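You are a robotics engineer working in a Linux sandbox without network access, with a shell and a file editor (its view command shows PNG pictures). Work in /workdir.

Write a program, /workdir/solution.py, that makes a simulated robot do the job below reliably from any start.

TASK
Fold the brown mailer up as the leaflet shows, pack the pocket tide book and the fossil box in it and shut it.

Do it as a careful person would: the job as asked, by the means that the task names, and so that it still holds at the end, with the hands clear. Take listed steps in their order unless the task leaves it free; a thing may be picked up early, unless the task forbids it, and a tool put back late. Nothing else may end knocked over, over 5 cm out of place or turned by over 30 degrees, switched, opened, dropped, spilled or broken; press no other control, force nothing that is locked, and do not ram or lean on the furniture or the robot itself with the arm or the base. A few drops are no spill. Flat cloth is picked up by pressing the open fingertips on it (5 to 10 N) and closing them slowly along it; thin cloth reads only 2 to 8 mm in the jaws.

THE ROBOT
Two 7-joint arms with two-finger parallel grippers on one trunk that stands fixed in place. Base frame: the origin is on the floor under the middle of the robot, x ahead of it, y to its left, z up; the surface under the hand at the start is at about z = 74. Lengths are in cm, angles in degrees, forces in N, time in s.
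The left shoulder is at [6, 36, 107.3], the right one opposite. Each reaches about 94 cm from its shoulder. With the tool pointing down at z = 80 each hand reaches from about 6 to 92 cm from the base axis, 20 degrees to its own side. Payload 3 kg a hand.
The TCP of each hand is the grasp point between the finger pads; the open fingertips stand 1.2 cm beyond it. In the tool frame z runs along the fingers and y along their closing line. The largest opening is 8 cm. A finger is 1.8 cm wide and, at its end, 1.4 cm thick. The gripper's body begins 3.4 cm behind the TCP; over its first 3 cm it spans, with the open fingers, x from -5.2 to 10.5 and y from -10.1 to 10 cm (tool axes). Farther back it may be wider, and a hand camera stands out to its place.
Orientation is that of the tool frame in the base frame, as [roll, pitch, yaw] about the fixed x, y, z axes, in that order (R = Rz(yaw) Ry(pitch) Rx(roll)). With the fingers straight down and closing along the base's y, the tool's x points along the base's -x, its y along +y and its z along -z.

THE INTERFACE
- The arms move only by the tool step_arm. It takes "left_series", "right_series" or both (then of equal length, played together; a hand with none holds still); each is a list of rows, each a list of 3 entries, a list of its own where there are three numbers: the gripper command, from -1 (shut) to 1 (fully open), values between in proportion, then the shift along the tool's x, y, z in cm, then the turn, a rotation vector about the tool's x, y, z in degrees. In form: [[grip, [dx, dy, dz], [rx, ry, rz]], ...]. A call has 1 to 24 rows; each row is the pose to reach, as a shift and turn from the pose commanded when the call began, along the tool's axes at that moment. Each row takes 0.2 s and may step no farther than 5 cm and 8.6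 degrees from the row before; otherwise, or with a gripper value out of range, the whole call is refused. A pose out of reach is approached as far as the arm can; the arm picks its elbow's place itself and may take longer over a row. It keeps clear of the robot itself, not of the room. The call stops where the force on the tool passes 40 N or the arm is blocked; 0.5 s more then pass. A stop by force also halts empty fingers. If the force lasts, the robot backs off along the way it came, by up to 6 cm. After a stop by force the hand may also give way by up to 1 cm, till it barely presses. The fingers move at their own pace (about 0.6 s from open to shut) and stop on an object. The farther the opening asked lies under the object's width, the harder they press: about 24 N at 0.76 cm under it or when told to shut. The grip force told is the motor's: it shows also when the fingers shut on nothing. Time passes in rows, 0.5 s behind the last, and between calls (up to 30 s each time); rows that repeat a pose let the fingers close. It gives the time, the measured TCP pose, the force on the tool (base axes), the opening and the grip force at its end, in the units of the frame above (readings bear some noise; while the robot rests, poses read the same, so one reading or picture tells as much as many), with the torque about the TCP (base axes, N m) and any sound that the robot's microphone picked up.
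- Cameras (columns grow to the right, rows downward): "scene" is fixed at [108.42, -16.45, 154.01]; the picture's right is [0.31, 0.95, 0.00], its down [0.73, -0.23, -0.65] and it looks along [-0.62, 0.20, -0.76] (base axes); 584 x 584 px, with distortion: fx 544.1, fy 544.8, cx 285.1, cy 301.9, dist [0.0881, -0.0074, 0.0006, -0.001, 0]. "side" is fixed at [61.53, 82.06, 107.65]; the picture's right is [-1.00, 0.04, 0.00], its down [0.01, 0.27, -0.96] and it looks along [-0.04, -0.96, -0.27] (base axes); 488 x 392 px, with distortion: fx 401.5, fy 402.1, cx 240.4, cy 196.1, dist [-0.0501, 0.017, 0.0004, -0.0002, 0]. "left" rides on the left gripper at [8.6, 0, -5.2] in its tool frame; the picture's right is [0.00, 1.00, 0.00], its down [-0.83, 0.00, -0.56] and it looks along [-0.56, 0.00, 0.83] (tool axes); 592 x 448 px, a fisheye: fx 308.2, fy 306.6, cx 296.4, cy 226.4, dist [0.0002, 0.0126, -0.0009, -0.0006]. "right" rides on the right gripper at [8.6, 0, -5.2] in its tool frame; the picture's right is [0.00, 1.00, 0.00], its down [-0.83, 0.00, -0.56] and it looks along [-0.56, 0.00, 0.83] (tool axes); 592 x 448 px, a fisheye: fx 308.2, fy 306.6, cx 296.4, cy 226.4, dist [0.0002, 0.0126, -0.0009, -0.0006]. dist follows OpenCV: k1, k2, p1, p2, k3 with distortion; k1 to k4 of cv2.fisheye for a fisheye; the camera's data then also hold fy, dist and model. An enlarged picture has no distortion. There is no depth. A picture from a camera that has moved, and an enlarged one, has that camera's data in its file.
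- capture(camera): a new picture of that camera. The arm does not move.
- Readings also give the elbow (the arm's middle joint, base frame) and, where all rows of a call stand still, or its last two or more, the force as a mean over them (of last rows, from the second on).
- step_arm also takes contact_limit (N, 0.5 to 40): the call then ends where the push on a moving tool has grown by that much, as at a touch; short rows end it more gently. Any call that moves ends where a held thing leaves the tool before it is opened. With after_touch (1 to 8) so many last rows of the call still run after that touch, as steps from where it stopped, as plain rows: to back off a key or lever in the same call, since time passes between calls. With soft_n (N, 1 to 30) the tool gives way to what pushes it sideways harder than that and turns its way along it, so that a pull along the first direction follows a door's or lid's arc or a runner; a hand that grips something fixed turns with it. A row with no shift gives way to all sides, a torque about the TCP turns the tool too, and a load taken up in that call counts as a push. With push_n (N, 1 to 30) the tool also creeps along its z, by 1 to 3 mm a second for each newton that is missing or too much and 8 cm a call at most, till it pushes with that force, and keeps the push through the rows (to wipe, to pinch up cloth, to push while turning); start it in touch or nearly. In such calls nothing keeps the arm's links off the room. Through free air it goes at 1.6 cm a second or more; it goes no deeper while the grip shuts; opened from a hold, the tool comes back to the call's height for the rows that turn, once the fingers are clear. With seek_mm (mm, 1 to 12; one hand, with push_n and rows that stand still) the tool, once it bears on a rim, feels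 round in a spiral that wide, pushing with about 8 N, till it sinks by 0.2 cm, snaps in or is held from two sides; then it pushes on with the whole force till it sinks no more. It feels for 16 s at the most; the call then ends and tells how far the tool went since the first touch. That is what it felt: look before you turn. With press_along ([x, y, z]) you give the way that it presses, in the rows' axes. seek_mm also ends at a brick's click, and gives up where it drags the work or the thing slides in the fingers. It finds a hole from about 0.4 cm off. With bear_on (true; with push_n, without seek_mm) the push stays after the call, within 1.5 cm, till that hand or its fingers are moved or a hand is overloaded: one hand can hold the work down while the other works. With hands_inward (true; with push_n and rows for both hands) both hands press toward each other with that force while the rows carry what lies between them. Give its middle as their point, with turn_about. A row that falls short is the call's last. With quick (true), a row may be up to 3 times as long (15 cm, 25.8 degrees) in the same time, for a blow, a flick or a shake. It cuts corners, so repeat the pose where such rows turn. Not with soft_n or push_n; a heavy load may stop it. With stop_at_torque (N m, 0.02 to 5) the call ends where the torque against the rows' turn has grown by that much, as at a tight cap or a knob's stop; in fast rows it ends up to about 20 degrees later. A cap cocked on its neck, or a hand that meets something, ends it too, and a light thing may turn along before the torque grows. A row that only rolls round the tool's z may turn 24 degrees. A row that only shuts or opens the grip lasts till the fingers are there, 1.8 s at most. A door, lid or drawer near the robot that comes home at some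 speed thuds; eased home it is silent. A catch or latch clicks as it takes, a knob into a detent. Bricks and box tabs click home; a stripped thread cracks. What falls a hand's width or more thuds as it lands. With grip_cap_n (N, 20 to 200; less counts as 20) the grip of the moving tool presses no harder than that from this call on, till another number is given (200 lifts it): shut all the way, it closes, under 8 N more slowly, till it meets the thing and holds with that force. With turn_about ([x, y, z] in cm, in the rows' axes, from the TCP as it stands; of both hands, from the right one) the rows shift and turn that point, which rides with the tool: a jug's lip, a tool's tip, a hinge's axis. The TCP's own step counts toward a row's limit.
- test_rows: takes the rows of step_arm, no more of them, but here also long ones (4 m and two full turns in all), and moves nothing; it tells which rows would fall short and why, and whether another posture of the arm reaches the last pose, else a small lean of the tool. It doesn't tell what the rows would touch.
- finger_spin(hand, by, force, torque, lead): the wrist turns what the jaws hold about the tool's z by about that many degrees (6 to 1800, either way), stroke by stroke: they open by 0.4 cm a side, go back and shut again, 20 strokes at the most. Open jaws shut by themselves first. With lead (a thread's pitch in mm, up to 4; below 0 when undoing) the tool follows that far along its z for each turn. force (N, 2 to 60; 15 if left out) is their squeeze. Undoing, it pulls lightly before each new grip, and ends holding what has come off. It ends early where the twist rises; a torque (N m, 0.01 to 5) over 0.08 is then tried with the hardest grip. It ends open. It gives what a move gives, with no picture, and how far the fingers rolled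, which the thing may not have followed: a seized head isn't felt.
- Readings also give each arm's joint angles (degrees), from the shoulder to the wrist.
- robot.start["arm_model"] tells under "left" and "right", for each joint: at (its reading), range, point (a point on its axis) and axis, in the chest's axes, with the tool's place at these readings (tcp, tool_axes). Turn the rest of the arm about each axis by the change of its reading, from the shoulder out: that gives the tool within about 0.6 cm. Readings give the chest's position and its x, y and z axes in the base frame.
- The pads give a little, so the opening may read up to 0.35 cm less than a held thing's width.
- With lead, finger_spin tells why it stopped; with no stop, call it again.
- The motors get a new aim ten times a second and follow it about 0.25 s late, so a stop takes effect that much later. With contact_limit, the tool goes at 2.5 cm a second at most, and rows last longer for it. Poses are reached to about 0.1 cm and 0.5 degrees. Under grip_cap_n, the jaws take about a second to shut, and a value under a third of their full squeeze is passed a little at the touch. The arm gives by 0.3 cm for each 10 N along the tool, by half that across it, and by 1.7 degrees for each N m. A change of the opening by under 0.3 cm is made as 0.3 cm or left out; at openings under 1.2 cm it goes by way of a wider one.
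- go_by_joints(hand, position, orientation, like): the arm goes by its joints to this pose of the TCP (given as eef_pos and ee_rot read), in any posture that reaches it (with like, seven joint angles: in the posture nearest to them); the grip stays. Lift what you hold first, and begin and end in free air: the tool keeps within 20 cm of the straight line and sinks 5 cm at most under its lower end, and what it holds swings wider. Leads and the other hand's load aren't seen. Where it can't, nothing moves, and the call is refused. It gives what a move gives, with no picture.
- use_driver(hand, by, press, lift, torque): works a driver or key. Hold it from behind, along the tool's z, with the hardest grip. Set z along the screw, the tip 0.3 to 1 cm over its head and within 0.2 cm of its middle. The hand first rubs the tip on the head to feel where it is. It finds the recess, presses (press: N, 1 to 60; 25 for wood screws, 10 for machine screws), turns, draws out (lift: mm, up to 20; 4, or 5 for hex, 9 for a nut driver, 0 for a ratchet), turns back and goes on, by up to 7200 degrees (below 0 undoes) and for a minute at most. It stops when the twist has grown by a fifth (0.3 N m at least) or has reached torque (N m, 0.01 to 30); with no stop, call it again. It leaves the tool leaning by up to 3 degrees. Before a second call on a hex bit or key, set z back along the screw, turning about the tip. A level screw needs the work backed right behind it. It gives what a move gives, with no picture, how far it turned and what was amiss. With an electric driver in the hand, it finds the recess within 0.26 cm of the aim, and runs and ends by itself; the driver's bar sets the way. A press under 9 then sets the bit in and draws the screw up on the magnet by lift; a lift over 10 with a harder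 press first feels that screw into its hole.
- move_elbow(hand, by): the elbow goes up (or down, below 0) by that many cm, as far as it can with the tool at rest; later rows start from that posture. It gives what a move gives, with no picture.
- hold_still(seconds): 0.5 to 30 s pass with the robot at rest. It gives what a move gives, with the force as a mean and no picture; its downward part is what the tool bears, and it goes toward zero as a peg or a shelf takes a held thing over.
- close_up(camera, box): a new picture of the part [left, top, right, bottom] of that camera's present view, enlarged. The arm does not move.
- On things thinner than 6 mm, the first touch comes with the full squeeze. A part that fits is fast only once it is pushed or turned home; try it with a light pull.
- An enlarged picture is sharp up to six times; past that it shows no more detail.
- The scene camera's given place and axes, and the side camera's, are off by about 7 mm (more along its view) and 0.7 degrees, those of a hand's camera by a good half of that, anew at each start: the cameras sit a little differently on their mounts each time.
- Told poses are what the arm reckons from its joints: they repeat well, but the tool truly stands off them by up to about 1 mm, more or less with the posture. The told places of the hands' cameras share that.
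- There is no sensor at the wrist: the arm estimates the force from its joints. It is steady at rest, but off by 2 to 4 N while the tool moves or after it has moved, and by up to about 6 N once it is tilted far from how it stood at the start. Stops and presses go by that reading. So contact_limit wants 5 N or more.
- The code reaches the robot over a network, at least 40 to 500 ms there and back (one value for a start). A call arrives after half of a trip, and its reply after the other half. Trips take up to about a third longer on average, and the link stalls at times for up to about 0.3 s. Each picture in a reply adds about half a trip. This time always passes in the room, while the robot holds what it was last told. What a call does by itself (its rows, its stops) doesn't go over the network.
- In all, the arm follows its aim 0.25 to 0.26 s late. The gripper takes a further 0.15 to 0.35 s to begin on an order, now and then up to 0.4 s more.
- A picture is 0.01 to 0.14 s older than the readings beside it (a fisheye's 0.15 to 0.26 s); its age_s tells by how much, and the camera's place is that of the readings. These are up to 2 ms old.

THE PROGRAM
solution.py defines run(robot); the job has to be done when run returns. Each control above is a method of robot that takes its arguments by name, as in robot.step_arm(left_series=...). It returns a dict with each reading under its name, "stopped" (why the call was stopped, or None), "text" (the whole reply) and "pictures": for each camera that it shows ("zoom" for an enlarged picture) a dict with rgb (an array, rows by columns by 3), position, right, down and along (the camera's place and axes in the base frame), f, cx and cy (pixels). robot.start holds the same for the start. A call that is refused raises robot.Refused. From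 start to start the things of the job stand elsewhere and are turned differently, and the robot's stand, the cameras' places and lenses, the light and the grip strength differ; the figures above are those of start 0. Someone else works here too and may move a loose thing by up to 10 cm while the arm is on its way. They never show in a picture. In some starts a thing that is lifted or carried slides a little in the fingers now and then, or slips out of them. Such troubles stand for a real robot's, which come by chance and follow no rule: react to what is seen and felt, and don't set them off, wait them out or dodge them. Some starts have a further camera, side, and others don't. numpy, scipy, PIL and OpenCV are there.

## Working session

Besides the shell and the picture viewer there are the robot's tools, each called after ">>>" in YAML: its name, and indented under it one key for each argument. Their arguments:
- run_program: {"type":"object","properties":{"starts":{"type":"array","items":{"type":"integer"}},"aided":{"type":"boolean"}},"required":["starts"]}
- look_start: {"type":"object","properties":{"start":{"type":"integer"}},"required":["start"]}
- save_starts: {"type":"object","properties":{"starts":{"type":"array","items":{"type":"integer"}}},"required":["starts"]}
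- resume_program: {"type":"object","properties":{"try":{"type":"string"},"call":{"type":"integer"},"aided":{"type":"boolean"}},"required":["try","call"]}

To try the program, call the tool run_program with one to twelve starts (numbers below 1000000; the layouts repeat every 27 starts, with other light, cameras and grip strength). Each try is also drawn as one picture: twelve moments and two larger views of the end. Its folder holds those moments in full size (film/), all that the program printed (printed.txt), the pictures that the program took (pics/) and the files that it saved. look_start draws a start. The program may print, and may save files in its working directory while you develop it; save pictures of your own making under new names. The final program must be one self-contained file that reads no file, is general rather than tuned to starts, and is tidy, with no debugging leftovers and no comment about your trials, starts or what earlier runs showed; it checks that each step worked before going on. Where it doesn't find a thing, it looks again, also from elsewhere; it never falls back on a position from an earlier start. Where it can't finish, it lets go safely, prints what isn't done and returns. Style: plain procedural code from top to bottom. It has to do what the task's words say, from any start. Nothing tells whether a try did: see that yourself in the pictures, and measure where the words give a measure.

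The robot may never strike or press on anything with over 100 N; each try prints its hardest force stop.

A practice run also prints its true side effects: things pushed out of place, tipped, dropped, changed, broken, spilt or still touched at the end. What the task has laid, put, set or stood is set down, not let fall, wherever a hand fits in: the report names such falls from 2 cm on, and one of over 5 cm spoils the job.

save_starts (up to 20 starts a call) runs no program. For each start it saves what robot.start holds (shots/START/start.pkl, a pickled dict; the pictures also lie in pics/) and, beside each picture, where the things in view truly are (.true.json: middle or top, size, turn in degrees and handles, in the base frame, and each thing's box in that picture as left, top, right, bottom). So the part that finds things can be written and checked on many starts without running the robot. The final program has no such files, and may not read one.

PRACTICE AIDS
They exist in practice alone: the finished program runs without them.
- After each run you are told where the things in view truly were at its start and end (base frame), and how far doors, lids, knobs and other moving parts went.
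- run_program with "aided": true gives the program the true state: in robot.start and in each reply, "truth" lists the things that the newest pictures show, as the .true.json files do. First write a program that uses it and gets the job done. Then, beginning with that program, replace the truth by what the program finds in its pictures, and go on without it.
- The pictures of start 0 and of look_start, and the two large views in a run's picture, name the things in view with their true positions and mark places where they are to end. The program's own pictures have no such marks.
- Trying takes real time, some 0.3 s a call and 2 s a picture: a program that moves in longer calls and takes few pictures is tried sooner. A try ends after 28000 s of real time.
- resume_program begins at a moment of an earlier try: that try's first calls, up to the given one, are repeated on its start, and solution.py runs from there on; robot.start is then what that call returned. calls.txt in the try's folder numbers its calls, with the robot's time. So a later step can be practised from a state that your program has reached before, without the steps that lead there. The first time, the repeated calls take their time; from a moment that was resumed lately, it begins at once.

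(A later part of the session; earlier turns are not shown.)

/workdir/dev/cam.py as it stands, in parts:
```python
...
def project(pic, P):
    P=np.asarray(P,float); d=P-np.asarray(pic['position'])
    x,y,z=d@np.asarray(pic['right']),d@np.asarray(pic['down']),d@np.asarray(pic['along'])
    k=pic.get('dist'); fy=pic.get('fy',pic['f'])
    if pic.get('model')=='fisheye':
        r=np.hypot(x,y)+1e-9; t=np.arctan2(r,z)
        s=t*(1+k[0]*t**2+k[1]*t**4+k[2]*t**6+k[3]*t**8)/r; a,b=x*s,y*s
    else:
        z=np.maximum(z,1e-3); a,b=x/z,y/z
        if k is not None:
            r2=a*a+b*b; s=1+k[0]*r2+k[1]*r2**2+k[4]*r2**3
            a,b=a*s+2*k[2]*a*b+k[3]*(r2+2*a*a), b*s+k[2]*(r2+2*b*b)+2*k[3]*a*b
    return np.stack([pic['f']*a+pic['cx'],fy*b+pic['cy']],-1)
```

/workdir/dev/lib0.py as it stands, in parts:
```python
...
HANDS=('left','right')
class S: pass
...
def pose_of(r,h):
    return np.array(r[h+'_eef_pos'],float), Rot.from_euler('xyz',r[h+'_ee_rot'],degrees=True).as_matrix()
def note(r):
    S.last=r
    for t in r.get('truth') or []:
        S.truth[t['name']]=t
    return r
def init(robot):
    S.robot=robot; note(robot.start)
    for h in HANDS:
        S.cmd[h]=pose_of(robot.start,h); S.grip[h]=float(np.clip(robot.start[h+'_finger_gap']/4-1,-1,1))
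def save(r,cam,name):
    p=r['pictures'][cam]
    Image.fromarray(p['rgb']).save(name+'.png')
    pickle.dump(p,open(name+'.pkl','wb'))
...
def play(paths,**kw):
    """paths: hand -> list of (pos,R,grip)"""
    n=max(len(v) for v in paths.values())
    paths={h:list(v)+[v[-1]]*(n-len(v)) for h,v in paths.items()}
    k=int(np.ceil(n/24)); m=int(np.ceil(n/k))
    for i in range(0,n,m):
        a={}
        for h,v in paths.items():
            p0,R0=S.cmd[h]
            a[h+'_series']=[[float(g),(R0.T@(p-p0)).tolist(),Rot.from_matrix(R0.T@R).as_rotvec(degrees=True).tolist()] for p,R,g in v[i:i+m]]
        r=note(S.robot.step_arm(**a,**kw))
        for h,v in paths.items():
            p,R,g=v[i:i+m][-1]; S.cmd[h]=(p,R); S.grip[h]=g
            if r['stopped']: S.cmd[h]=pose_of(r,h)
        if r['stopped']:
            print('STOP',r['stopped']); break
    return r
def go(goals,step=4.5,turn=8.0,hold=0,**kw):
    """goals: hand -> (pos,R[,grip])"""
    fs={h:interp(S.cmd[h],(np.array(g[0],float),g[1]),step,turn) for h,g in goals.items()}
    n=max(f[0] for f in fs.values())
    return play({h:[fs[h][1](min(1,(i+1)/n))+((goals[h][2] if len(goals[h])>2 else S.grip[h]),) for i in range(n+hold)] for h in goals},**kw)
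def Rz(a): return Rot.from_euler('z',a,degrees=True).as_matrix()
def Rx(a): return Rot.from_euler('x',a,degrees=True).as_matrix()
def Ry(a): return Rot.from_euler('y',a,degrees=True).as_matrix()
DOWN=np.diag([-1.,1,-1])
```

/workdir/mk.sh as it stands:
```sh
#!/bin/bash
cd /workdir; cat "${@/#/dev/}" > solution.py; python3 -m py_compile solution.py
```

View /workdir/tmp/m.png

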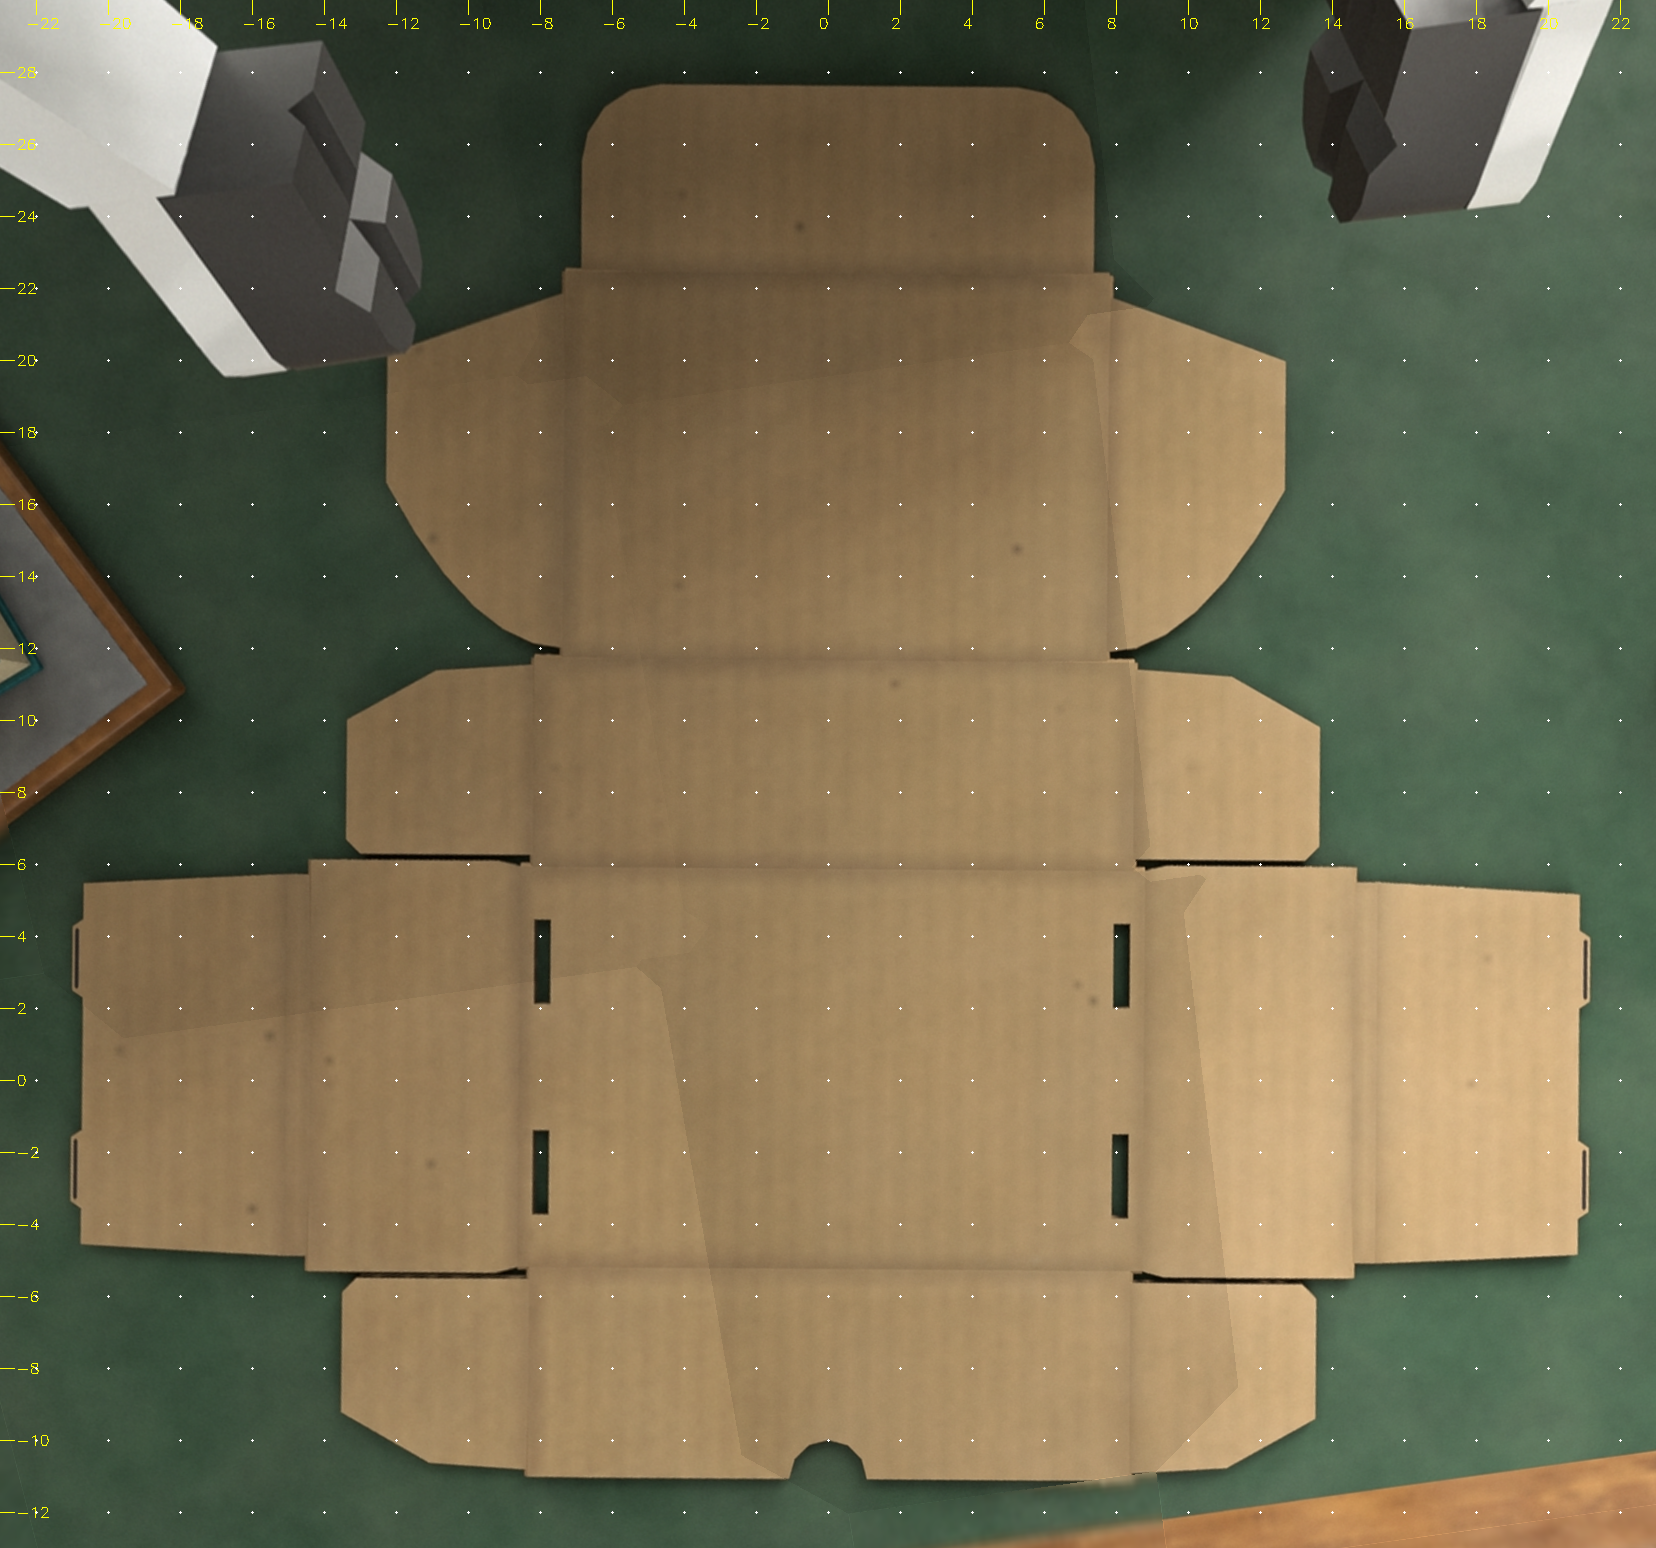

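```bash
cd /workdir; cat >> dev/lib0.py <<'E'
SHORT={'left':'L','right':'R','front':'f','back':'b'}
def sname(n):
    return ''.join(SHORT.get(w,w) for w in n.replace('brown mailer ','').replace(' wall','').split())
def setframe():
    t=S.truth['brown mailer']; S.M=Rz(t['yaw']); S.C=np.array([t['centre'][0],t['centre'][1],74.0])
def W(u,v,z): return S.C+S.M@np.array([u,v,z],float)
def loc(p): return S.M.T@(np.asarray(p,float)-S.C)
def ori(z,x):
    z=np.array(z,float); z/=np.linalg.norm(z); x=np.array(x,float); x=x-z*(x@z); x/=np.linalg.norm(x)
    return S.M@np.stack([x,np.cross(z,x),z],1)
def at(p,R,off=(0,0,1.2),g=None):
    q=W(*p)-R@np.array(off,float)
    return (q,R) if g is None else (q,R,g)
def sd(a): return np.sin(np.radians(a))
def cd(a): return np.cos(np.radians(a))
def rep(tag,r=None):
    r=r or S.last
    s=f'{tag}: t={r.get("clock")}'
    for h in HANDS:
        if h+'_eef_pos' in r:
            p,R=pose_of(r,h)
            s+=f' | {h[0]} err{S.M.T@(p-S.cmd[h][0])} F{S.M.T@np.array(r[h+"_wrist_force"])} gap{r[h+"_finger_gap"]}'
    extra=[l for l in r['text'].split('\n') if not l.startswith(('left_','right_','clock','chest','left joints','right joints'))]
    print(s,*extra)
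S.npic=0
def look(tag,cam='scene',half=None,centre=(0,3,3)):
    keep=S.last
    if half:
        p=S.robot.start['pictures'][cam] if cam in S.robot.start['pictures'] else S.robot.capture(camera=cam)['pictures'][cam]
        d=W(*centre)-p['position']; z=d@p['along']; x=p['f']*(d@p['right'])/z+p['cx']; y=p['f']*(d@p['down'])/z+p['cy']; k=p['f']*half/z
        H,Wd=p['rgb'].shape[:2]
        r=S.robot.close_up(camera=cam,box=[int(max(0,x-k)),int(max(0,y-k)),int(min(Wd,x+k)),int(min(H,y+k))]); key='zoom'
    else:
        r=S.robot.capture(camera=cam); key=cam
    note(r); S.last=keep
    save(r,key,f'p{S.npic:02d}_{tag}'); S.npic+=1
    tr=r.get('truth') or []
    s=' '.join(f"{sname(t['name'])}={t['now']:.0f}" for t in sorted(tr,key=lambda t:t['name']) if 'now' in t)
    m=[t for t in tr if t['name']=='brown mailer']
    if m: s=f"M{loc(m[0]['centre'])} y{m[0]['yaw']} t{m[0]['tilt']} "+s
    print(f'  [{S.npic-1} {tag}]',s)
    return r
E
cat > dev/e2.py <<'E'
def run(robot):
    init(robot); setframe()
    RL=ori((sd(25),0,-cd(25)),(-1,0,0)); RR=ori((0,0,-1),(1,0,0))
    go({'left':at((-3,0,6),RL,g=-1),'right':at((24,0,6),RR,g=-1)},hold=2); rep('above')
    look('fingers','side',5,(-3,0,8)); look('fingers','scene',5,(24,0,8))
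    go({'right':at((24,0,0.6),RR)}); 
    for z in (0.4,0.3,0.2,0.1,0,-0.1,-0.2,-0.3):
        go({'right':at((24,0,z),RR)},hold=3); rep(f'z{z}')
    go({'right':at((24,0,0.0),RR)})
    for z in (1,0.6,0.4,0.2,0,-0.2):
        go({'left':at((-3,0,z),RL,(-0.9,0,1.2))},hold=3); rep(f'lz{z}')
    for u in (21.2,21.0,20.8,20.7,20.6):
        go({'right':at((u,0,0.0),RR,(-0.9,0,1.2))},hold=3); rep(f'u{u}')
    look('touch',half=22)
    for a in (5,10,20,40):
        r=11.8
        go({'right':at((8.8+r*cd(a),0,r*sd(a)),RR,(-0.9,0,1.2))},step=0.3,hold=1); rep(f'a{a}')
        look(f'a{a}',half=22)
E
cat > mont.py <<'E'
import sys,glob,os
from PIL import Image, ImageDraw
d=sorted(glob.glob('/workdir/runs/*'),key=lambda p:int(os.path.basename(p).split('_')[0]))
a=sys.argv[1:]
run=d[-1]
if a and a[0].startswith('r='):
    k=a.pop(0)[2:]; run=[p for p in d if os.path.basename(p).startswith(k)][-1]
sz=400
if a and a[0].startswith('s='): sz=int(a.pop(0)[2:])
fs=sorted(glob.glob(run+'/p[0-9]*.png'))
if a: fs=[f for f in fs if int(os.path.basename(f)[1:].split('_')[0]) in [int(x) for x in a]]
n=len(fs); c=min(n,max(1,1600//sz)); 
if n==4 and c==3: c=2
r=(n+c-1)//c
W=Image.new('RGB',(c*sz,r*sz))
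for i,f in enumerate(fs):
    im=Image.open(f); k=sz/max(im.size); im=im.resize((int(im.width*k),int(im.height*k)),Image.LANCZOS)
    ImageDraw.Draw(im).text((3,3),os.path.basename(f)[:-4],fill=(255,255,0)); W.paste(im,((i%c)*sz,(i//c)*sz))
W.save('/workdir/tmp/m.png')
E
cat > pr.sh <<'E'
#!/bin/bash
cd /workdir; d=$(ls -d runs/* | sort -t/ -k2 -n | tail -1); echo $d; cat $d/printed.txt | cut -c1-${1:-330}
E
chmod +x pr.sh; ./mk.sh lib0.py e2.py
```

```text
(no output)
```

>>> run_program:
  starts: [0]
  aided: true

```text
start 0: the program ran to its end; ended at 51 s after 33 calls; force stops 0; side effects: mailer is still touched; picture: runs/004_start0/film.png
truly, at the start (base frame, cm): brown mailer middle [49.6, 3.9, 74.1], turned -98.0 degrees; pocket tide book middle [64.6, 28.4, 75.6], turned 113.0 degrees; brown mailer inside top [50.0, 3.8, 74.3], turned -98.0 degrees; fossil box middle [55.1, -28.9, 75.6], turned -147.0 degrees; brown mailer left inner wall middle [52.2, 22.0, 74.1], turned to 0.0 degrees (shut 90.0, open 0.0); brown mailer left wall top middle [51.7, 18.8, 74.1], turned to 0.0 degrees (shut 90.0, open 0.0); brown mailer left outer wall middle [51.3, 15.5, 74.1], turned to -0.0 degrees (shut 90.0, open 0.0); brown mailer left back ear middle [59.5, 13.5, 74.1], turned to 0.0 degrees (shut 90.0, open 0.0); loan board middle [64.6, 28.4, 74.4], turned 29.0 degrees; brown mailer left front ear middle [42.8, 15.9, 74.1], turned to -0.0 degrees (shut 90.0, open 0.0); brown mailer left lid wing middle [67.9, 11.1, 74.1], turned to 0.0 degrees (shut 90.0, open 0.0); brown mailer right back ear middle [56.4, -8.2, 74.1], turned to 0.0 degrees (shut 90.0, open 0.0); brown mailer back wall middle [58.1, 2.6, 74.1], turned to -0.0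 degrees (shut 90.0, open 0.0); brown mailer right lid wing middle [65.1, -8.4, 74.1], turned to 0.0 degrees (shut 90.0, open 0.0); brown mailer right inner wall middle [46.9, -14.3, 74.1], turned to 0.0 degrees (shut 90.0, open 0.0); brown mailer right wall top middle [47.4, -11.1, 74.1], turned to 0.0 degrees (shut 90.0, open 0.0)
truly, at the end (base frame, cm): brown mailer middle [49.6, 3.8, 74.1], turned -98.0 degrees; pocket tide book middle [64.6, 28.4, 75.6], turned 113.0 degrees; brown mailer inside top [50.0, 3.8, 74.3], turned -98.0 degrees; fossil box middle [55.1, -28.9, 75.6], turned -147.0 degrees; brown mailer left outer wall middle [51.3, 15.5, 74.2], turned to 0.0 degrees (shut 90.0, open 0.0); brown mailer right inner wall middle [47.0, -14.3, 74.3], turned to 1.2 degrees (shut 90.0, open 0.0); brown mailer right wall top middle [47.4, -11.1, 74.2], turned to 1.1 degrees (shut 90.0, open 0.0); brown mailer back wall middle [58.1, 2.6, 74.1], turned to 0.0 degrees (shut 90.0, open 0.0); brown mailer front wall middle [41.1, 5.1, 74.2], turned to 0.0 degrees (shut 90.0, open 0.0); brown mailer left back ear middle [59.6, 13.5, 74.2], turned to 0.0 degrees (shut 90.0, open 0.0); brown mailer left wall top middle [51.8, 18.8, 74.2], turned to -0.0 degrees (shut 90.0, open 0.0); brown mailer left front ear middle [42.8, 16.0, 74.2], turned to 0.0 degrees (shut 90.0, open 0.0); brown mailer right outer wall middle [47.9, -7.8, 74.1], turned to -0.0 degrees (shut 90.0, open 0.0); brown mailer left inner wall middle [52.3, 22.0, 74.2], turned to -0.0 degrees (shut 90.0, open 0.0); brown mailer right back ear middle [56.4, -8.3, 74.2], turned to 0.0 degrees (shut 90.0, open 0.0); brown mailer right front ear middle [39.6, -5.8, 74.2], turned to 0.0 degrees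 (shut 90.0, open 0.0)
truly, parts that move: brown mailer left inner wall turns from 90 (shut) to 0 (open) degrees: 0 at the start, 0 to 0 on the way, -0 at the end; brown mailer left wall top turns from 90 (shut) to 0 (open) degrees: 0 at the start, 0 to 0 on the way, -0 at the end; brown mailer left outer wall turns from 90 (shut) to 0 (open) degrees: -0 at the start, -0 to -0 on the way, 0 at the end; brown mailer left back ear turns from 90 (shut) to 0 (open) degrees: 0 at the start, 0 to 0 on the way, 0 at the end; brown mailer left front ear turns from 90 (shut) to 0 (open) degrees: -0 at the start, -0 to -0 on the way, 0 at the end; brown mailer left lid wing turns from 90 (shut) to 0 (open) degrees: 0 at the start, 0 to 0 on the way, 0 at the end; brown mailer right back ear turns from 90 (shut) to 0 (open) degrees: 0 at the start, 0 to 0 on the way, 0 at the end; brown mailer back wall turns from 90 (shut) to 0 (open) degrees: -0 at the start, -0 to -0 on the way, 0 at the end
2 7.3 ] gap0.0
lz1: t=21.7 | l err[-0.04  0.    0.07] F[ 0.65 -1.02  0.6 ] gap0.0 | r err[ 0.02 -0.04  0.01] F[ 2.7   0.18 -3.2 ] gap0.0
lz0.6: t=23.3 | l err[-0.02  0.02  0.45] F[ 0.74 -3.83 10.5 ] gap0.0 | r err[ 0.01 -0.06  0.01] F[ 2.7   0.18 -3.2 ] gap0.0
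lz0.4: t=24.9 | l err[-0.02  0.02  0.64] F[ 0.55 -5.38 15.7 ] gap0.0 | r err[ 0.02 -0.06  0.02] F[ 2.7   0.18 -3.2 ] gap0.0
lz0.2: t=26.5 | l err[-0.02  0.02  0.83] F[ 0.47 -6.9  20.9 ] gap0.0 | r err[ 0.02 -0.07  0.02] F[ 2.7   0.18 -3.2 ] gap0.0
lz0: t=28.1 | l err[-0.02  0.02  1.02] F[ 0.18 -8.46 26.5 ] gap0.0 | r err[ 0.02 -0.08  0.03] F[ 2.7   0.18 -3.2 ] gap0.0
lz-0.2: t=29.7 | l err[-0.02  0.02  1.22] F[ 0.08 -9.89 31.8 ] gap0.0 | r err[ 0.03 -0.09  0.03] F[ 2.7   0.18 -3.3 ] gap0.0
u21.2: t=31.3 | l err[-0.01  0.02  1.22] F[ -2.02 -10.08  32.  ] gap0.0 | r err[ 0.07 -0.09  0.02] F[ 2.52  0.76 -2.1 ] gap0.0
u21.0: t=32.9 | l err[-0.01  0.03  1.22] F[-2.04 -9.88 31.8 ] gap0.0 | r err[ 0.13 -0.05  0.05] F[ 4.36 -0.09 -3.  ] gap0.0
u20.8: t=34.5 | l err[-0.01  0.03  1.22] F[-2.16 -9.8  31.8 ] gap0.0 | r err[ 0.32 -0.05  0.06] F[ 8.58 -0.71 -2.4 ] gap0.0
u20.7: t=36.1 | l err[-0.01  0.03  1.22] F[-2.26 -9.81 31.7 ] gap0.0 | r err[ 0.42 -0.05  0.06] F[11.17 -1.16 -1.7 ] gap0.0
u20.6: t=37.7 | l err[-0.02  0.04  1.22] F[-2.38 -9.63 31.5 ] gap0.0 | r err[ 0.51 -0.04  0.06] F[13.56 -1.63 -1.1 ] gap0.0
  [2 touch] M[0.  0.  0.1] y-98.0 t0 b=0 f=0 Lbear=0 Lfear=0 Louter=0 Ltop=-0 Rbear=0 Rfear=0 Rinner=0 Router=0 Rtop=-0
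a5: t=40.1 | l err[-0.03  0.05  1.22] F[-2.27 -9.71 31.9 ] gap0.0 | r err[ 0.05 -0.08  0.03] F[ 2.27 -1.09 -0.4 ] gap0.0
  [3 a5] M[0.  0.  0.1] y-98.0 t0 b=0 f=0 Lbear=0 Lfear=0 Linner=-0 Louter=0 Ltop=-0 Rbear=0 Rfear=0 Rinner=1 Router=-0 Rtop=1
a10: t=42.6 | l err[-0.03  0.05  1.22] F[-2.11 -9.39 31.8 ] gap0.0 | r err[ 0.02 -0.03  0.04] F[ 2.59  0.26 -1.4 ] gap0.0
  [4 a10] M[0.  0.  0.1] y-98.0 t0 b=0 f=0 Lbear=0 Lfear=0 Linner=-0 Louter=0 Ltop=-0 Rbear=0 Rfear=0 Rinner=1 Router=-0 Rtop=1
a20: t=45.6 | l err[-0.03  0.06  1.22] F[-1.93 -9.26 31.6 ] gap0.0 | r err[ 0.05 -0.05  0.07] F[ 2.21  1.52 -0.4 ] gap0.0
  [5 a20] M[0.  0.  0.1] y-98.0 t0 b=0 f=0 Lbear=0 Lfear=0 Linner=-0 Louter=0 Ltop=-0 Rbear=0 Rfear=0 Rinner=1 Router=-0 Rtop=1
a40: t=50.1 | l err[-0.02  0.06  1.22] F[-1.85 -9.15 31.5 ] gap0.0 | r err[ 0.03 -0.03  0.05] F[ 0.92  0.63 -2.8 ] gap0.0
  [6 a40] M[0.1  0.01 0.1 ] y-98.0 t0 b=0 f=0 Lbear=0 Lfear=0 Linner=-0 Louter=0 Ltop=-0 Rbear=0 Rfear=0 Rinner=1 Router=-0 Rtop=1
```

```bash
cd /workdir; ./pr.sh; python3 mont.py
```

```text
runs/004_start0
above: t=3.7 | l err[ 0.03 -0.04 -0.03] F[-0.35  0.35 -0.4 ] gap0.0 | r err[ 0.02 -0.03  0.05] F[ 1.04  1.26 -1.  ] gap0.0
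  [0 fingers] M[0.  0.  0.1] y-98.0 t0 b=-0 f=0 Lbear=0 Lfear=-0 Linner=0 Louter=-0 Ltop=0 Rbear=0 Rinner=0 Router=-0 Rtop=0
  [1 fingers] M[0.  0.  0.1] y-98.0 t0 b=-0 f=0 Lbear=0 Lfear=-0 Linner=0 Louter=-0 Ltop=0 Rbear=0 Rinner=0 Router=-0 Rtop=0
z0.4: t=7.7 | l err[ 0.02 -0.04 -0.02] F[-0.24  0.27 -0.3 ] gap0.0 | r err[0.05 0.04 0.02] F[ 1.    0.04 -1.4 ] gap0.0
z0.3: t=9.3 | l err[ 0.02 -0.04 -0.01] F[-0.14  0.28 -0.3 ] gap0.0 | r err[0.04 0.04 0.02] F[ 0.98  0.95 -0.5 ] gap0.0
z0.2: t=10.9 | l err[ 0.02 -0.04 -0.01] F[-0.04  0.3  -0.4 ] gap0.0 | r err[0.05 0.04 0.01] F[0.96 0.34 0.2 ] gap0.0
z0.1: t=12.5 | l err[ 0.02 -0.04 -0.01] F[-0.25  0.37 -0.4 ] gap0.0 | r err[0.04 0.03 0.04] F[-0.04  0.3   0.7 ] gap0.0
z0: t=14.1 | l err[ 0.02 -0.04 -0.01] F[-0.14  0.28 -0.2 ] gap0.0 | r err[0.04 0.04 0.02] F[ 1.19  1.58 -0.2 ] gap0.0
z-0.1: t=15.7 | l err[ 0.02 -0.05 -0.01] F[-0.24  0.27 -0.2 ] gap0.0 | r err[0.03 0.03 0.11] F[1.62 1.44 1.9 ] gap0.0
z-0.2: t=17.3 | l err[ 0.02 -0.05 -0.01] F[-0.15  0.38 -0.3 ] gap0.0 | r err[0.03 0.03 0.21] F[2.54 2.78 4.6 ] gap0.0
z-0.3: t=18.9 | l err[ 0.02 -0.05 -0.01] F[-0.25  0.37 -0.2 ] gap0.0 | r err[0.03 0.03 0.31] F[2.85 2.02 7.3 ] gap0.0
lz1: t=21.7 | l err[-0.04  0.    0.07] F[ 0.65 -1.02  0.6 ] gap0.0 | r err[ 0.02 -0.04  0.01] F[ 2.7   0.18 -3.2 ] gap0.0
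lz0.6: t=23.3 | l err[-0.02  0.02  0.45] F[ 0.74 -3.83 10.5 ] gap0.0 | r err[ 0.01 -0.06  0.01] F[ 2.7   0.18 -3.2 ] gap0.0
lz0.4: t=24.9 | l err[-0.02  0.02  0.64] F[ 0.55 -5.38 15.7 ] gap0.0 | r err[ 0.02 -0.06  0.02] F[ 2.7   0.18 -3.2 ] gap0.0
lz0.2: t=26.5 | l err[-0.02  0.02  0.83] F[ 0.47 -6.9  20.9 ] gap0.0 | r err[ 0.02 -0.07  0.02] F[ 2.7   0.18 -3.2 ] gap0.0
lz0: t=28.1 | l err[-0.02  0.02  1.02] F[ 0.18 -8.46 26.5 ] gap0.0 | r err[ 0.02 -0.08  0.03] F[ 2.7   0.18 -3.2 ] gap0.0
lz-0.2: t=29.7 | l err[-0.02  0.02  1.22] F[ 0.08 -9.89 31.8 ] gap0.0 | r err[ 0.03 -0.09  0.03] F[ 2.7   0.18 -3.3 ] gap0.0
u21.2: t=31.3 | l err[-0.01  0.02  1.22] F[ -2.02 -10.08  32.  ] gap0.0 | r err[ 0.07 -0.09  0.02] F[ 2.52  0.76 -2.1 ] gap0.0
u21.0: t=32.9 | l err[-0.01  0.03  1.22] F[-2.04 -9.88 31.8 ] gap0.0 | r err[ 0.13 -0.05  0.05] F[ 4.36 -0.09 -3.  ] gap0.0
u20.8: t=34.5 | l err[-0.01  0.03  1.22] F[-2.16 -9.8  31.8 ] gap0.0 | r err[ 0.32 -0.05  0.06] F[ 8.58 -0.71 -2.4 ] gap0.0
u20.7: t=36.1 | l err[-0.01  0.03  1.22] F[-2.26 -9.81 31.7 ] gap0.0 | r err[ 0.42 -0.05  0.06] F[11.17 -1.16 -1.7 ] gap0.0
u20.6: t=37.7 | l err[-0.02  0.04  1.22] F[-2.38 -9.63 31.5 ] gap0.0 | r err[ 0.51 -0.04  0.06] F[13.56 -1.63 -1.1 ] gap0.0
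  [2 touch] M[0.  0.  0.1] y-98.0 t0 b=0 f=0 Lbear=0 Lfear=0 Louter=0 Ltop=-0 Rbear=0 Rfear=0 Rinner=0 Router=0 Rtop=-0
a5: t=40.1 | l err[-0.03  0.05  1.22] F[-2.27 -9.71 31.9 ] gap0.0 | r err[ 0.05 -0.08  0.03] F[ 2.27 -1.09 -0.4 ] gap0.0
  [3 a5] M[0.  0.  0.1] y-98.0 t0 b=0 f=0 Lbear=0 Lfear=0 Linner=-0 Louter=0 Ltop=-0 Rbear=0 Rfear=0 Rinner=1 Router=-0 Rtop=1
a10: t=42.6 | l err[-0.03  0.05  1.22] F[-2.11 -9.39 31.8 ] gap0.0 | r err[ 0.02 -0.03  0.04] F[ 2.59  0.26 -1.4 ] gap0.0
  [4 a10] M[0.  0.  0.1] y-98.0 t0 b=0 f=0 Lbear=0 Lfear=0 Linner=-0 Louter=0 Ltop=-0 Rbear=0 Rfear=0 Rinner=1 Router=-0 Rtop=1
a20: t=45.6 | l err[-0.03  0.06  1.22] F[-1.93 -9.26 31.6 ] gap0.0 | r err[ 0.05 -0.05  0.07] F[ 2.21  1.52 -0.4 ] gap0.0
  [5 a20] M[0.  0.  0.1] y-98.0 t0 b=0 f=0 Lbear=0 Lfear=0 Linner=-0 Louter=0 Ltop=-0 Rbear=0 Rfear=0 Rinner=1 Router=-0 Rtop=1
a40: t=50.1 | l err[-0.02  0.06  1.22] F[-1.85 -9.15 31.5 ] gap0.0 | r err[ 0.03 -0.03  0.05] F[ 0.92  0.63 -2.8 ] gap0.0
  [6 a40] M[0.1  0.01 0.1 ] y-98.0 t0 b=0 f=0 Lbear=0 Lfear=0 Linner=-0 Louter=0 Ltop=-0 Rbear=0 Rfear=0 Rinner=1 Router=-0 Rtop=1
```

View /workdir/tmp/m.png

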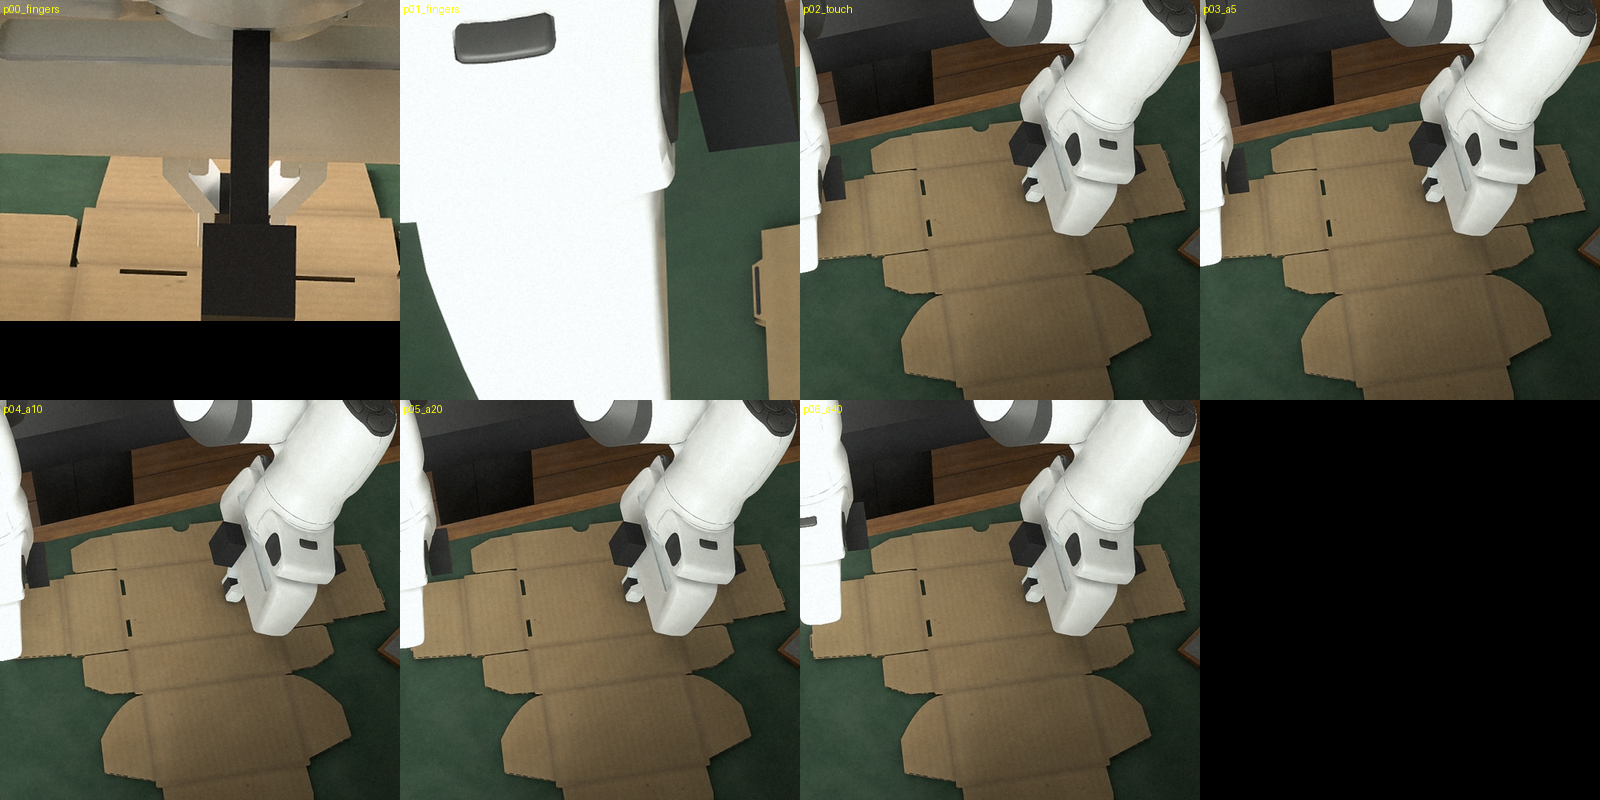

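```bash
cd /workdir; cat >> dev/lib0.py <<'E'
_log=[]
def print(*a):
    with open('log.txt','a') as f: f.write(' '.join(str(x) for x in a)+'\n')
E
cat > pr.sh <<'E'
#!/bin/bash
cd /workdir; d=$(ls -d runs/* | sort -t/ -k2 -n | tail -1); echo $d; cat $d/log.txt | cut -c1-${1:-330}
E
cat > dev/e3.py <<'E'
def run(robot):
    init(robot); S.M=np.eye(3); S.C=np.array([0,0,74.])
    go({'right':([45,-35,100],DOWN,-1),'left':([61,35,97],DOWN,1)},hold=3)
    look('front','side',16,(61,35,33))
    go({'left':([61,35,97],Rz(90)@DOWN,-0.5)},hold=3)
    look('flat','side',16,(61,35,33)); look('flat','side',5,(61,35,24))
    go({'left':([61,35,97],DOWN,-1)},hold=3); look('frontz','side',7,(59,35,26))
    P=(48,42)
    go({'left':([*P,80],DOWN,-1)})
    def probe(R,name,g):
        pts=np.array([[x,y,1.2] for x in (-.9,.9) for y in (-1.4-2*(g+1),1.4+2*(g+1))])
        low=(pts@R.T)[:,2].min()
        go({'left':([*P,74-low+2.0],R,g)},hold=1)
        r=go({'left':([*P,74-low+0.6],R,g)},hold=1)
        r=go({'left':([*P,74-low-0.35],R,g)},step=0.2,hold=3)
        p,Rm=pose_of(r,'left'); d=Rm.T@np.array([0,0,-1.])
        print(name,'dir',d.round(3),'support',round(p[2]-74,3),'box',round(-(pts@Rm.T)[:,2].min(),3),'F',r['left_wrist_force'],'M',r['left_moment'])
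        go({'left':([*P,74-low+2.0],R,g)})
    for a in (0,5,10,15,20,25,-5,-10,-15,-20,-30,-40,-45): probe(DOWN@Ry(a),f'y{a}',-1)
    for a in (0,5,10,15,20,25,-10,-20): probe(DOWN@Rx(a),f'x{a}',-1)
    for a in (10,20,30,38): probe(DOWN@Rx(a),f'open x{a}',1)
E
./mk.sh lib0.py e3.py
```

```text
(no output)
```

>>> run_program:
  starts: [0]

```text
start 0: the program ran to its end; ended at 161 s after 108 calls; force stops 0; side effects: none; picture: runs/005_start0/film.png
truly, at the start (base frame, cm): brown mailer middle [49.6, 3.9, 74.1], turned -98.0 degrees; pocket tide book middle [64.6, 28.4, 75.6], turned 113.0 degrees; brown mailer inside top [50.0, 3.8, 74.3], turned -98.0 degrees; fossil box middle [55.1, -28.9, 75.6], turned -147.0 degrees; brown mailer left inner wall middle [52.2, 22.0, 74.1], turned to 0.0 degrees (shut 90.0, open 0.0); brown mailer left wall top middle [51.7, 18.8, 74.1], turned to 0.0 degrees (shut 90.0, open 0.0); brown mailer left outer wall middle [51.3, 15.5, 74.1], turned to -0.0 degrees (shut 90.0, open 0.0); brown mailer left back ear middle [59.5, 13.5, 74.1], turned to 0.0 degrees (shut 90.0, open 0.0); loan board middle [64.6, 28.4, 74.4], turned 29.0 degrees; brown mailer left front ear middle [42.8, 15.9, 74.1], turned to -0.0 degrees (shut 90.0, open 0.0); brown mailer left lid wing middle [67.9, 11.1, 74.1], turned to 0.0 degrees (shut 90.0, open 0.0); brown mailer right back ear middle [56.4, -8.2, 74.1], turned to 0.0 degrees (shut 90.0, open 0.0); brown mailer back wall middle [58.1, 2.6, 74.1], turned to -0.0 degrees (shut 90.0, open 0.0); brown mailer right lid wing middle [65.1, -8.4, 74.1], turned to 0.0 degrees (shut 90.0, open 0.0); brown mailer right inner wall middle [46.9, -14.3, 74.1], turned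 to 0.0 degrees (shut 90.0, open 0.0); brown mailer right wall top middle [47.4, -11.1, 74.1], turned to 0.0 degrees (shut 90.0, open 0.0)
truly, at the end (base frame, cm): brown mailer middle [49.6, 3.9, 74.1], turned -98.0 degrees; pocket tide book middle [64.6, 28.4, 75.6], turned 113.0 degrees; brown mailer inside top [50.0, 3.8, 74.3], turned -98.0 degrees; fossil box middle [55.1, -28.9, 75.6], turned -147.0 degrees; loan board middle [64.6, 28.4, 74.4], turned 29.0 degrees; brown mailer left inner wall middle [52.2, 22.0, 74.1], turned to 0.0 degrees (shut 90.0, open 0.0); brown mailer left wall top middle [51.7, 18.8, 74.1], turned to 0.0 degrees (shut 90.0, open 0.0); loan board middle [55.1, -28.9, 74.4], turned 116.0 degrees; brown mailer left outer wall middle [51.3, 15.5, 74.1], turned to -0.0 degrees (shut 90.0, open 0.0); brown mailer left front ear middle [42.8, 15.9, 74.1], turned to -0.0 degrees (shut 90.0, open 0.0); brown mailer left back ear middle [59.5, 13.5, 74.1], turned to 0.0 degrees (shut 90.0, open 0.0); brown mailer right inner wall middle [46.9, -14.3, 74.1], turned to 0.0 degrees (shut 90.0, open 0.0); brown mailer right wall top middle [47.4, -11.1, 74.1], turned to 0.0 degrees (shut 90.0, open 0.0); brown mailer left lid wing middle [67.9, 11.1, 74.1], turned to 0.0 degrees (shut 90.0, open 0.0); duster middle [69.7, -49.6, 76.3], its own corners [[75.3, -48.7, 74.1], [70.1, -58.4, 74.7], [65.6, -58.2, 74.1], [71.3, -38.8, 74.9]], 19% lying open; brown mailer right outer wall middle [47.9, -7.8, 74.1], turned to -0.0 degrees (shut 90.0, open 0.0)
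truly, parts that move: brown mailer left inner wall turns from 90 (shut) to 0 (open) degrees: 0 at the start, 0 to 0 on the way, 0 at the end; brown mailer left wall top turns from 90 (shut) to 0 (open) degrees: 0 at the start, 0 to 0 on the way, 0 at the end; brown mailer left outer wall turns from 90 (shut) to 0 (open) degrees: -0 at the start, -0 to -0 on the way, -0 at the end; brown mailer left back ear turns from 90 (shut) to 0 (open) degrees: 0 at the start, 0 to 0 on the way, 0 at the end; brown mailer left front ear turns from 90 (shut) to 0 (open) degrees: -0 at the start, -0 to -0 on the way, -0 at the end; brown mailer left lid wing turns from 90 (shut) to 0 (open) degrees: 0 at the start, 0 to 0 on the way, 0 at the end; brown mailer right back ear turns from 90 (shut) to 0 (open) degrees: 0 at the start, 0 to 0 on the way, 0 at the end; brown mailer back wall turns from 90 (shut) to 0 (open) degrees: -0 at the start, -0 to -0 on the way, -0 at the end
```

```bash
cd /workdir; ./pr.sh; python3 mont.py s=480
```

```text
runs/005_start0
  [0 front] 
  [1 flat] 
  [2 flat] 
  [3 frontz] 
y0 dir [-0.  0.  1.] support 1.19 box 1.2 F [-2.9, -0.6, 8.4] M [0.07, 0.21, 0.06]
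y5 dir [-0.08  0.    1.  ] support 1.26 box 1.27 F [-3.6, 0.0, 8.1] M [-0.02, -0.12, 0.11]
y10 dir [-0.17 -0.    0.99] support 1.34 box 1.339 F [-3.3, -0.6, 9.0] M [-0.01, -0.11, 0.12]
y15 dir [-0.26 -0.    0.97] support 1.39 box 1.392 F [-2.5, -0.1, 8.8] M [-0.14, 0.13, 0.0]
y20 dir [-0.34  0.    0.94] support 1.42 box 1.438 F [-2.7, -1.1, 9.4] M [0.04, 0.1, -0.02]
y25 dir [-0.42 -0.    0.91] support 1.44 box 1.47 F [-3.3, -0.9, 9.9] M [0.1, 0.06, -0.01]
y-5 dir [0.09 0.   1.  ] support 1.27 box 1.276 F [-3.8, 0.0, 7.6] M [0.09, 0.05, -0.04]
y-10 dir [ 0.17 -0.    0.98] support 1.34 box 1.342 F [-3.3, -1.0, 10.6] M [-0.05, 0.21, 0.16]
y-15 dir [ 0.26 -0.    0.97] support 1.38 box 1.393 F [-4.3, 0.1, 9.7] M [-0.06, -0.04, 0.02]
y-20 dir [ 0.34 -0.    0.94] support 1.43 box 1.435 F [-3.2, 0.3, 9.0] M [0.09, -0.02, 0.06]
y-30 dir [0.43 0.   0.9 ] support 2.53 box 1.474 F [-1.9, 0.3, 0.1] M [-0.19, -0.11, 0.05]
y-40 dir [0.45 0.01 0.89] support 4.05 box 1.492 F [-2.0, 0.4, -0.7] M [-0.21, 0.15, 0.12]
y-45 dir [0.48 0.01 0.88] support 5.48 box 1.503 F [-2.1, 0.3, -1.7] M [-0.03, -0.18, 0.01]
x0 dir [-0.28  0.01  0.96] support 5.18 box 1.422 F [0.7, 0.0, -0.8] M [-0.03, 0.21, 0.02]
x5 dir [-0.28  0.1   0.95] support 5.29 box 1.536 F [0.6, -1.2, -0.8] M [0.23, 0.18, -0.02]
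x10 dir [-0.28  0.18  0.94] support 5.45 box 1.632 F [-0.3, -0.7, -0.3] M [-0.07, 0.17, -0.03]
x15 dir [-0.28  0.26  0.92] support 5.51 box 1.724 F [-0.2, -0.6, -0.4] M [0.0, 0.1, 0.0]
x20 dir [-0.28  0.34  0.9 ] support 5.61 box 1.804 F [0.5, -0.1, 0.1] M [-0.01, 0.0, -0.11]
x25 dir [-0.28  0.42  0.86] support 5.7 box 1.873 F [0.0, -1.0, -1.0] M [0.01, 0.18, -0.04]
x-10 dir [-0.28 -0.15  0.95] support 5.39 box 1.606 F [-0.5, -1.0, 0.2] M [0.1, 0.04, -0.13]
x-20 dir [-0.28 -0.31  0.91] support 5.58 box 1.781 F [0.6, -0.1, 0.4] M [-0.09, 0.15, 0.11]
open x10 dir [-0.28  0.18  0.94] support 6.07 box 2.355 F [-0.2, -0.8, -0.6] M [0.01, 0.12, 0.08]
open x20 dir [-0.28  0.34  0.9 ] support 6.91 box 3.178 F [0.6, -0.5, 0.2] M [0.12, 0.09, 0.03]
open x30 dir [-0.28  0.49  0.82] support 7.63 box 3.889 F [0.4, -1.0, 0.6] M [0.16, -0.02, -0.06]
open x38 dir [-0.28  0.6   0.75] support 8.14 box 4.387 F [-0.1, 0.4, 0.1] M [-0.08, 0.05, 0.17]
```

View /workdir/tmp/m.png

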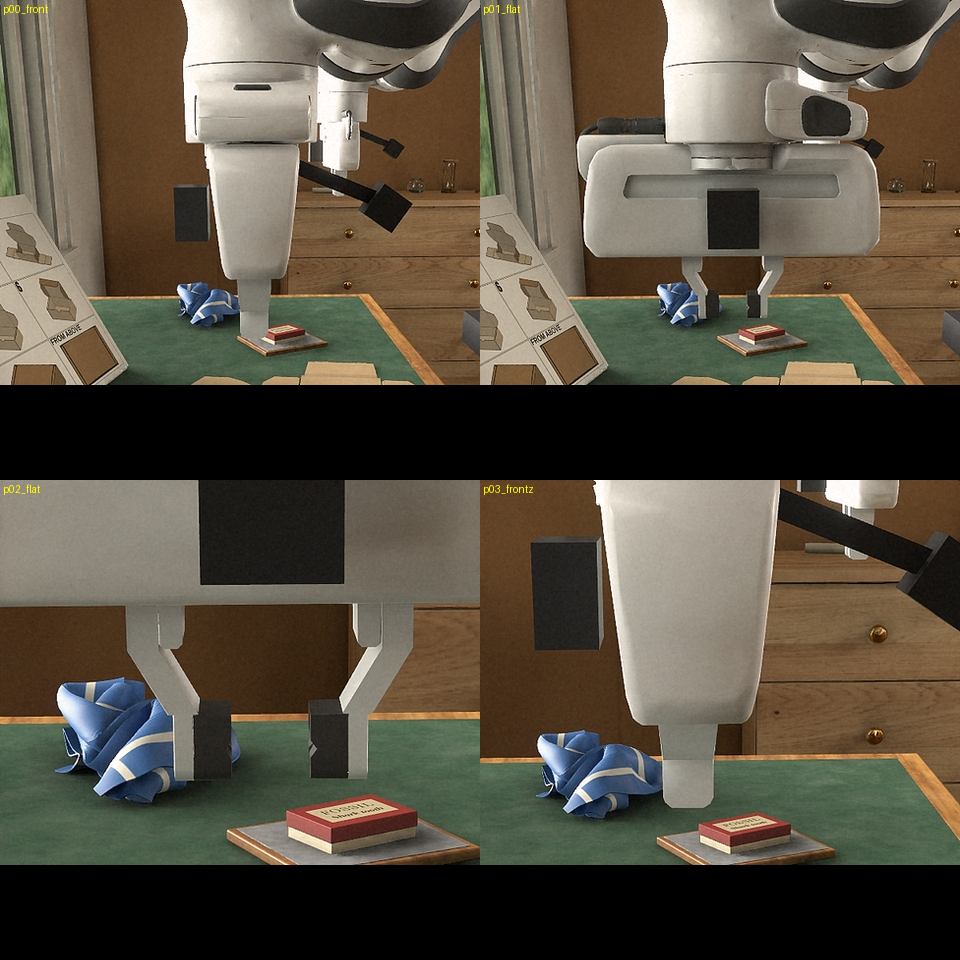

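```bash
cd /workdir; python3 - <<'E'
s=open('dev/lib0.py').read()
s=s.replace("""            if r['stopped']: S.cmd[h]=pose_of(r,h)
        if r['stopped']:
            print('STOP',r['stopped']); break""","""            if r['stopped'] or h+' hand out of reach' in r['text']: S.cmd[h]=pose_of(r,h)
        extra=[l for l in r['text'].split('\\n') if not l.startswith(('left_','right_','clock','chest','left joints','right joints'))]
        if extra: print('  !!',*extra)
        if r['stopped']: break""")
s=s.replace("""    extra=[l for l in r['text'].split('\\n') if not l.startswith(('left_','right_','clock','chest','left joints','right joints'))]
    print(s,*extra)""","    print(s)")
s=s.replace("""def rep(tag,r=None):
    r=r or S.last
    s=f'{tag}: t={r.get("clock")}'
    for h in HANDS:""","""def rep(tag,hands='lr'):
    r=S.last
    s=f'{tag}:'
    for h in HANDS:
        if h[0] not in hands: continue""")
s=s.replace("""F{S.M.T@np.array(r[h+"_wrist_force"])} gap""","""F{(S.M.T@np.array(r[h+"_wrist_force"])).round(1)} g""")
s=s.replace("""={t['now']:.0f}" for t in sorted(tr,key=lambda t:t['name']) if 'now' in t)""","""={t['now']:.0f}" for t in sorted(tr,key=lambda t:t['name']) if 'now' in t and abs(t['now'])>0.45)""")
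open('dev/lib0.py','w').write(s)
E
cat > dev/e4.py <<'E'
def run(robot):
    init(robot); setframe()
    RL=ori((sd(15),0,-cd(15)),(-1,0,0))
    go({'left':at((-3,0,3),RL,(0.9,0,1.2),g=-1),'right':at((24,0,6),ori((0,0,-1),(1,0,0)),g=-1)},hold=2)
    go({'left':at((-3,0,-0.2),RL,(0.9,0,1.2))},step=1,hold=2); rep('hold','l')
    for tilt,pre in ((0,0.15),(6,0.15),(6,0.4)):
        print('tilt',tilt,'pre',pre)
        RR=ori((-sd(tilt),0,-cd(tilt)),(1,0,0)); z0=1.8*sd(tilt); o=(-0.9,0,1.2)
        go({'right':at((23,0,3),RR,o)})
        go({'right':at((22,0,z0+0.02),RR,o)},step=1,hold=2)
        go({'right':at((21.05-pre,0,z0+0.02),RR,o)},step=0.3,hold=2); rep('touch','r')
        for z in (0.1,0.2,0.4,0.8,1.4):
            go({'right':at((21.05-pre-z*z/11,0,z0+z),RR,o)},step=0.1,hold=1); rep(f'z{z}','r')
            look(f'z{z}','scene',8,(17,0,1))
        go({'right':at((24,0,3),RR,o)}); look('rel','scene',8,(17,0,1))
E
./mk.sh lib0.py e4.py
```

```text
(no output)
```

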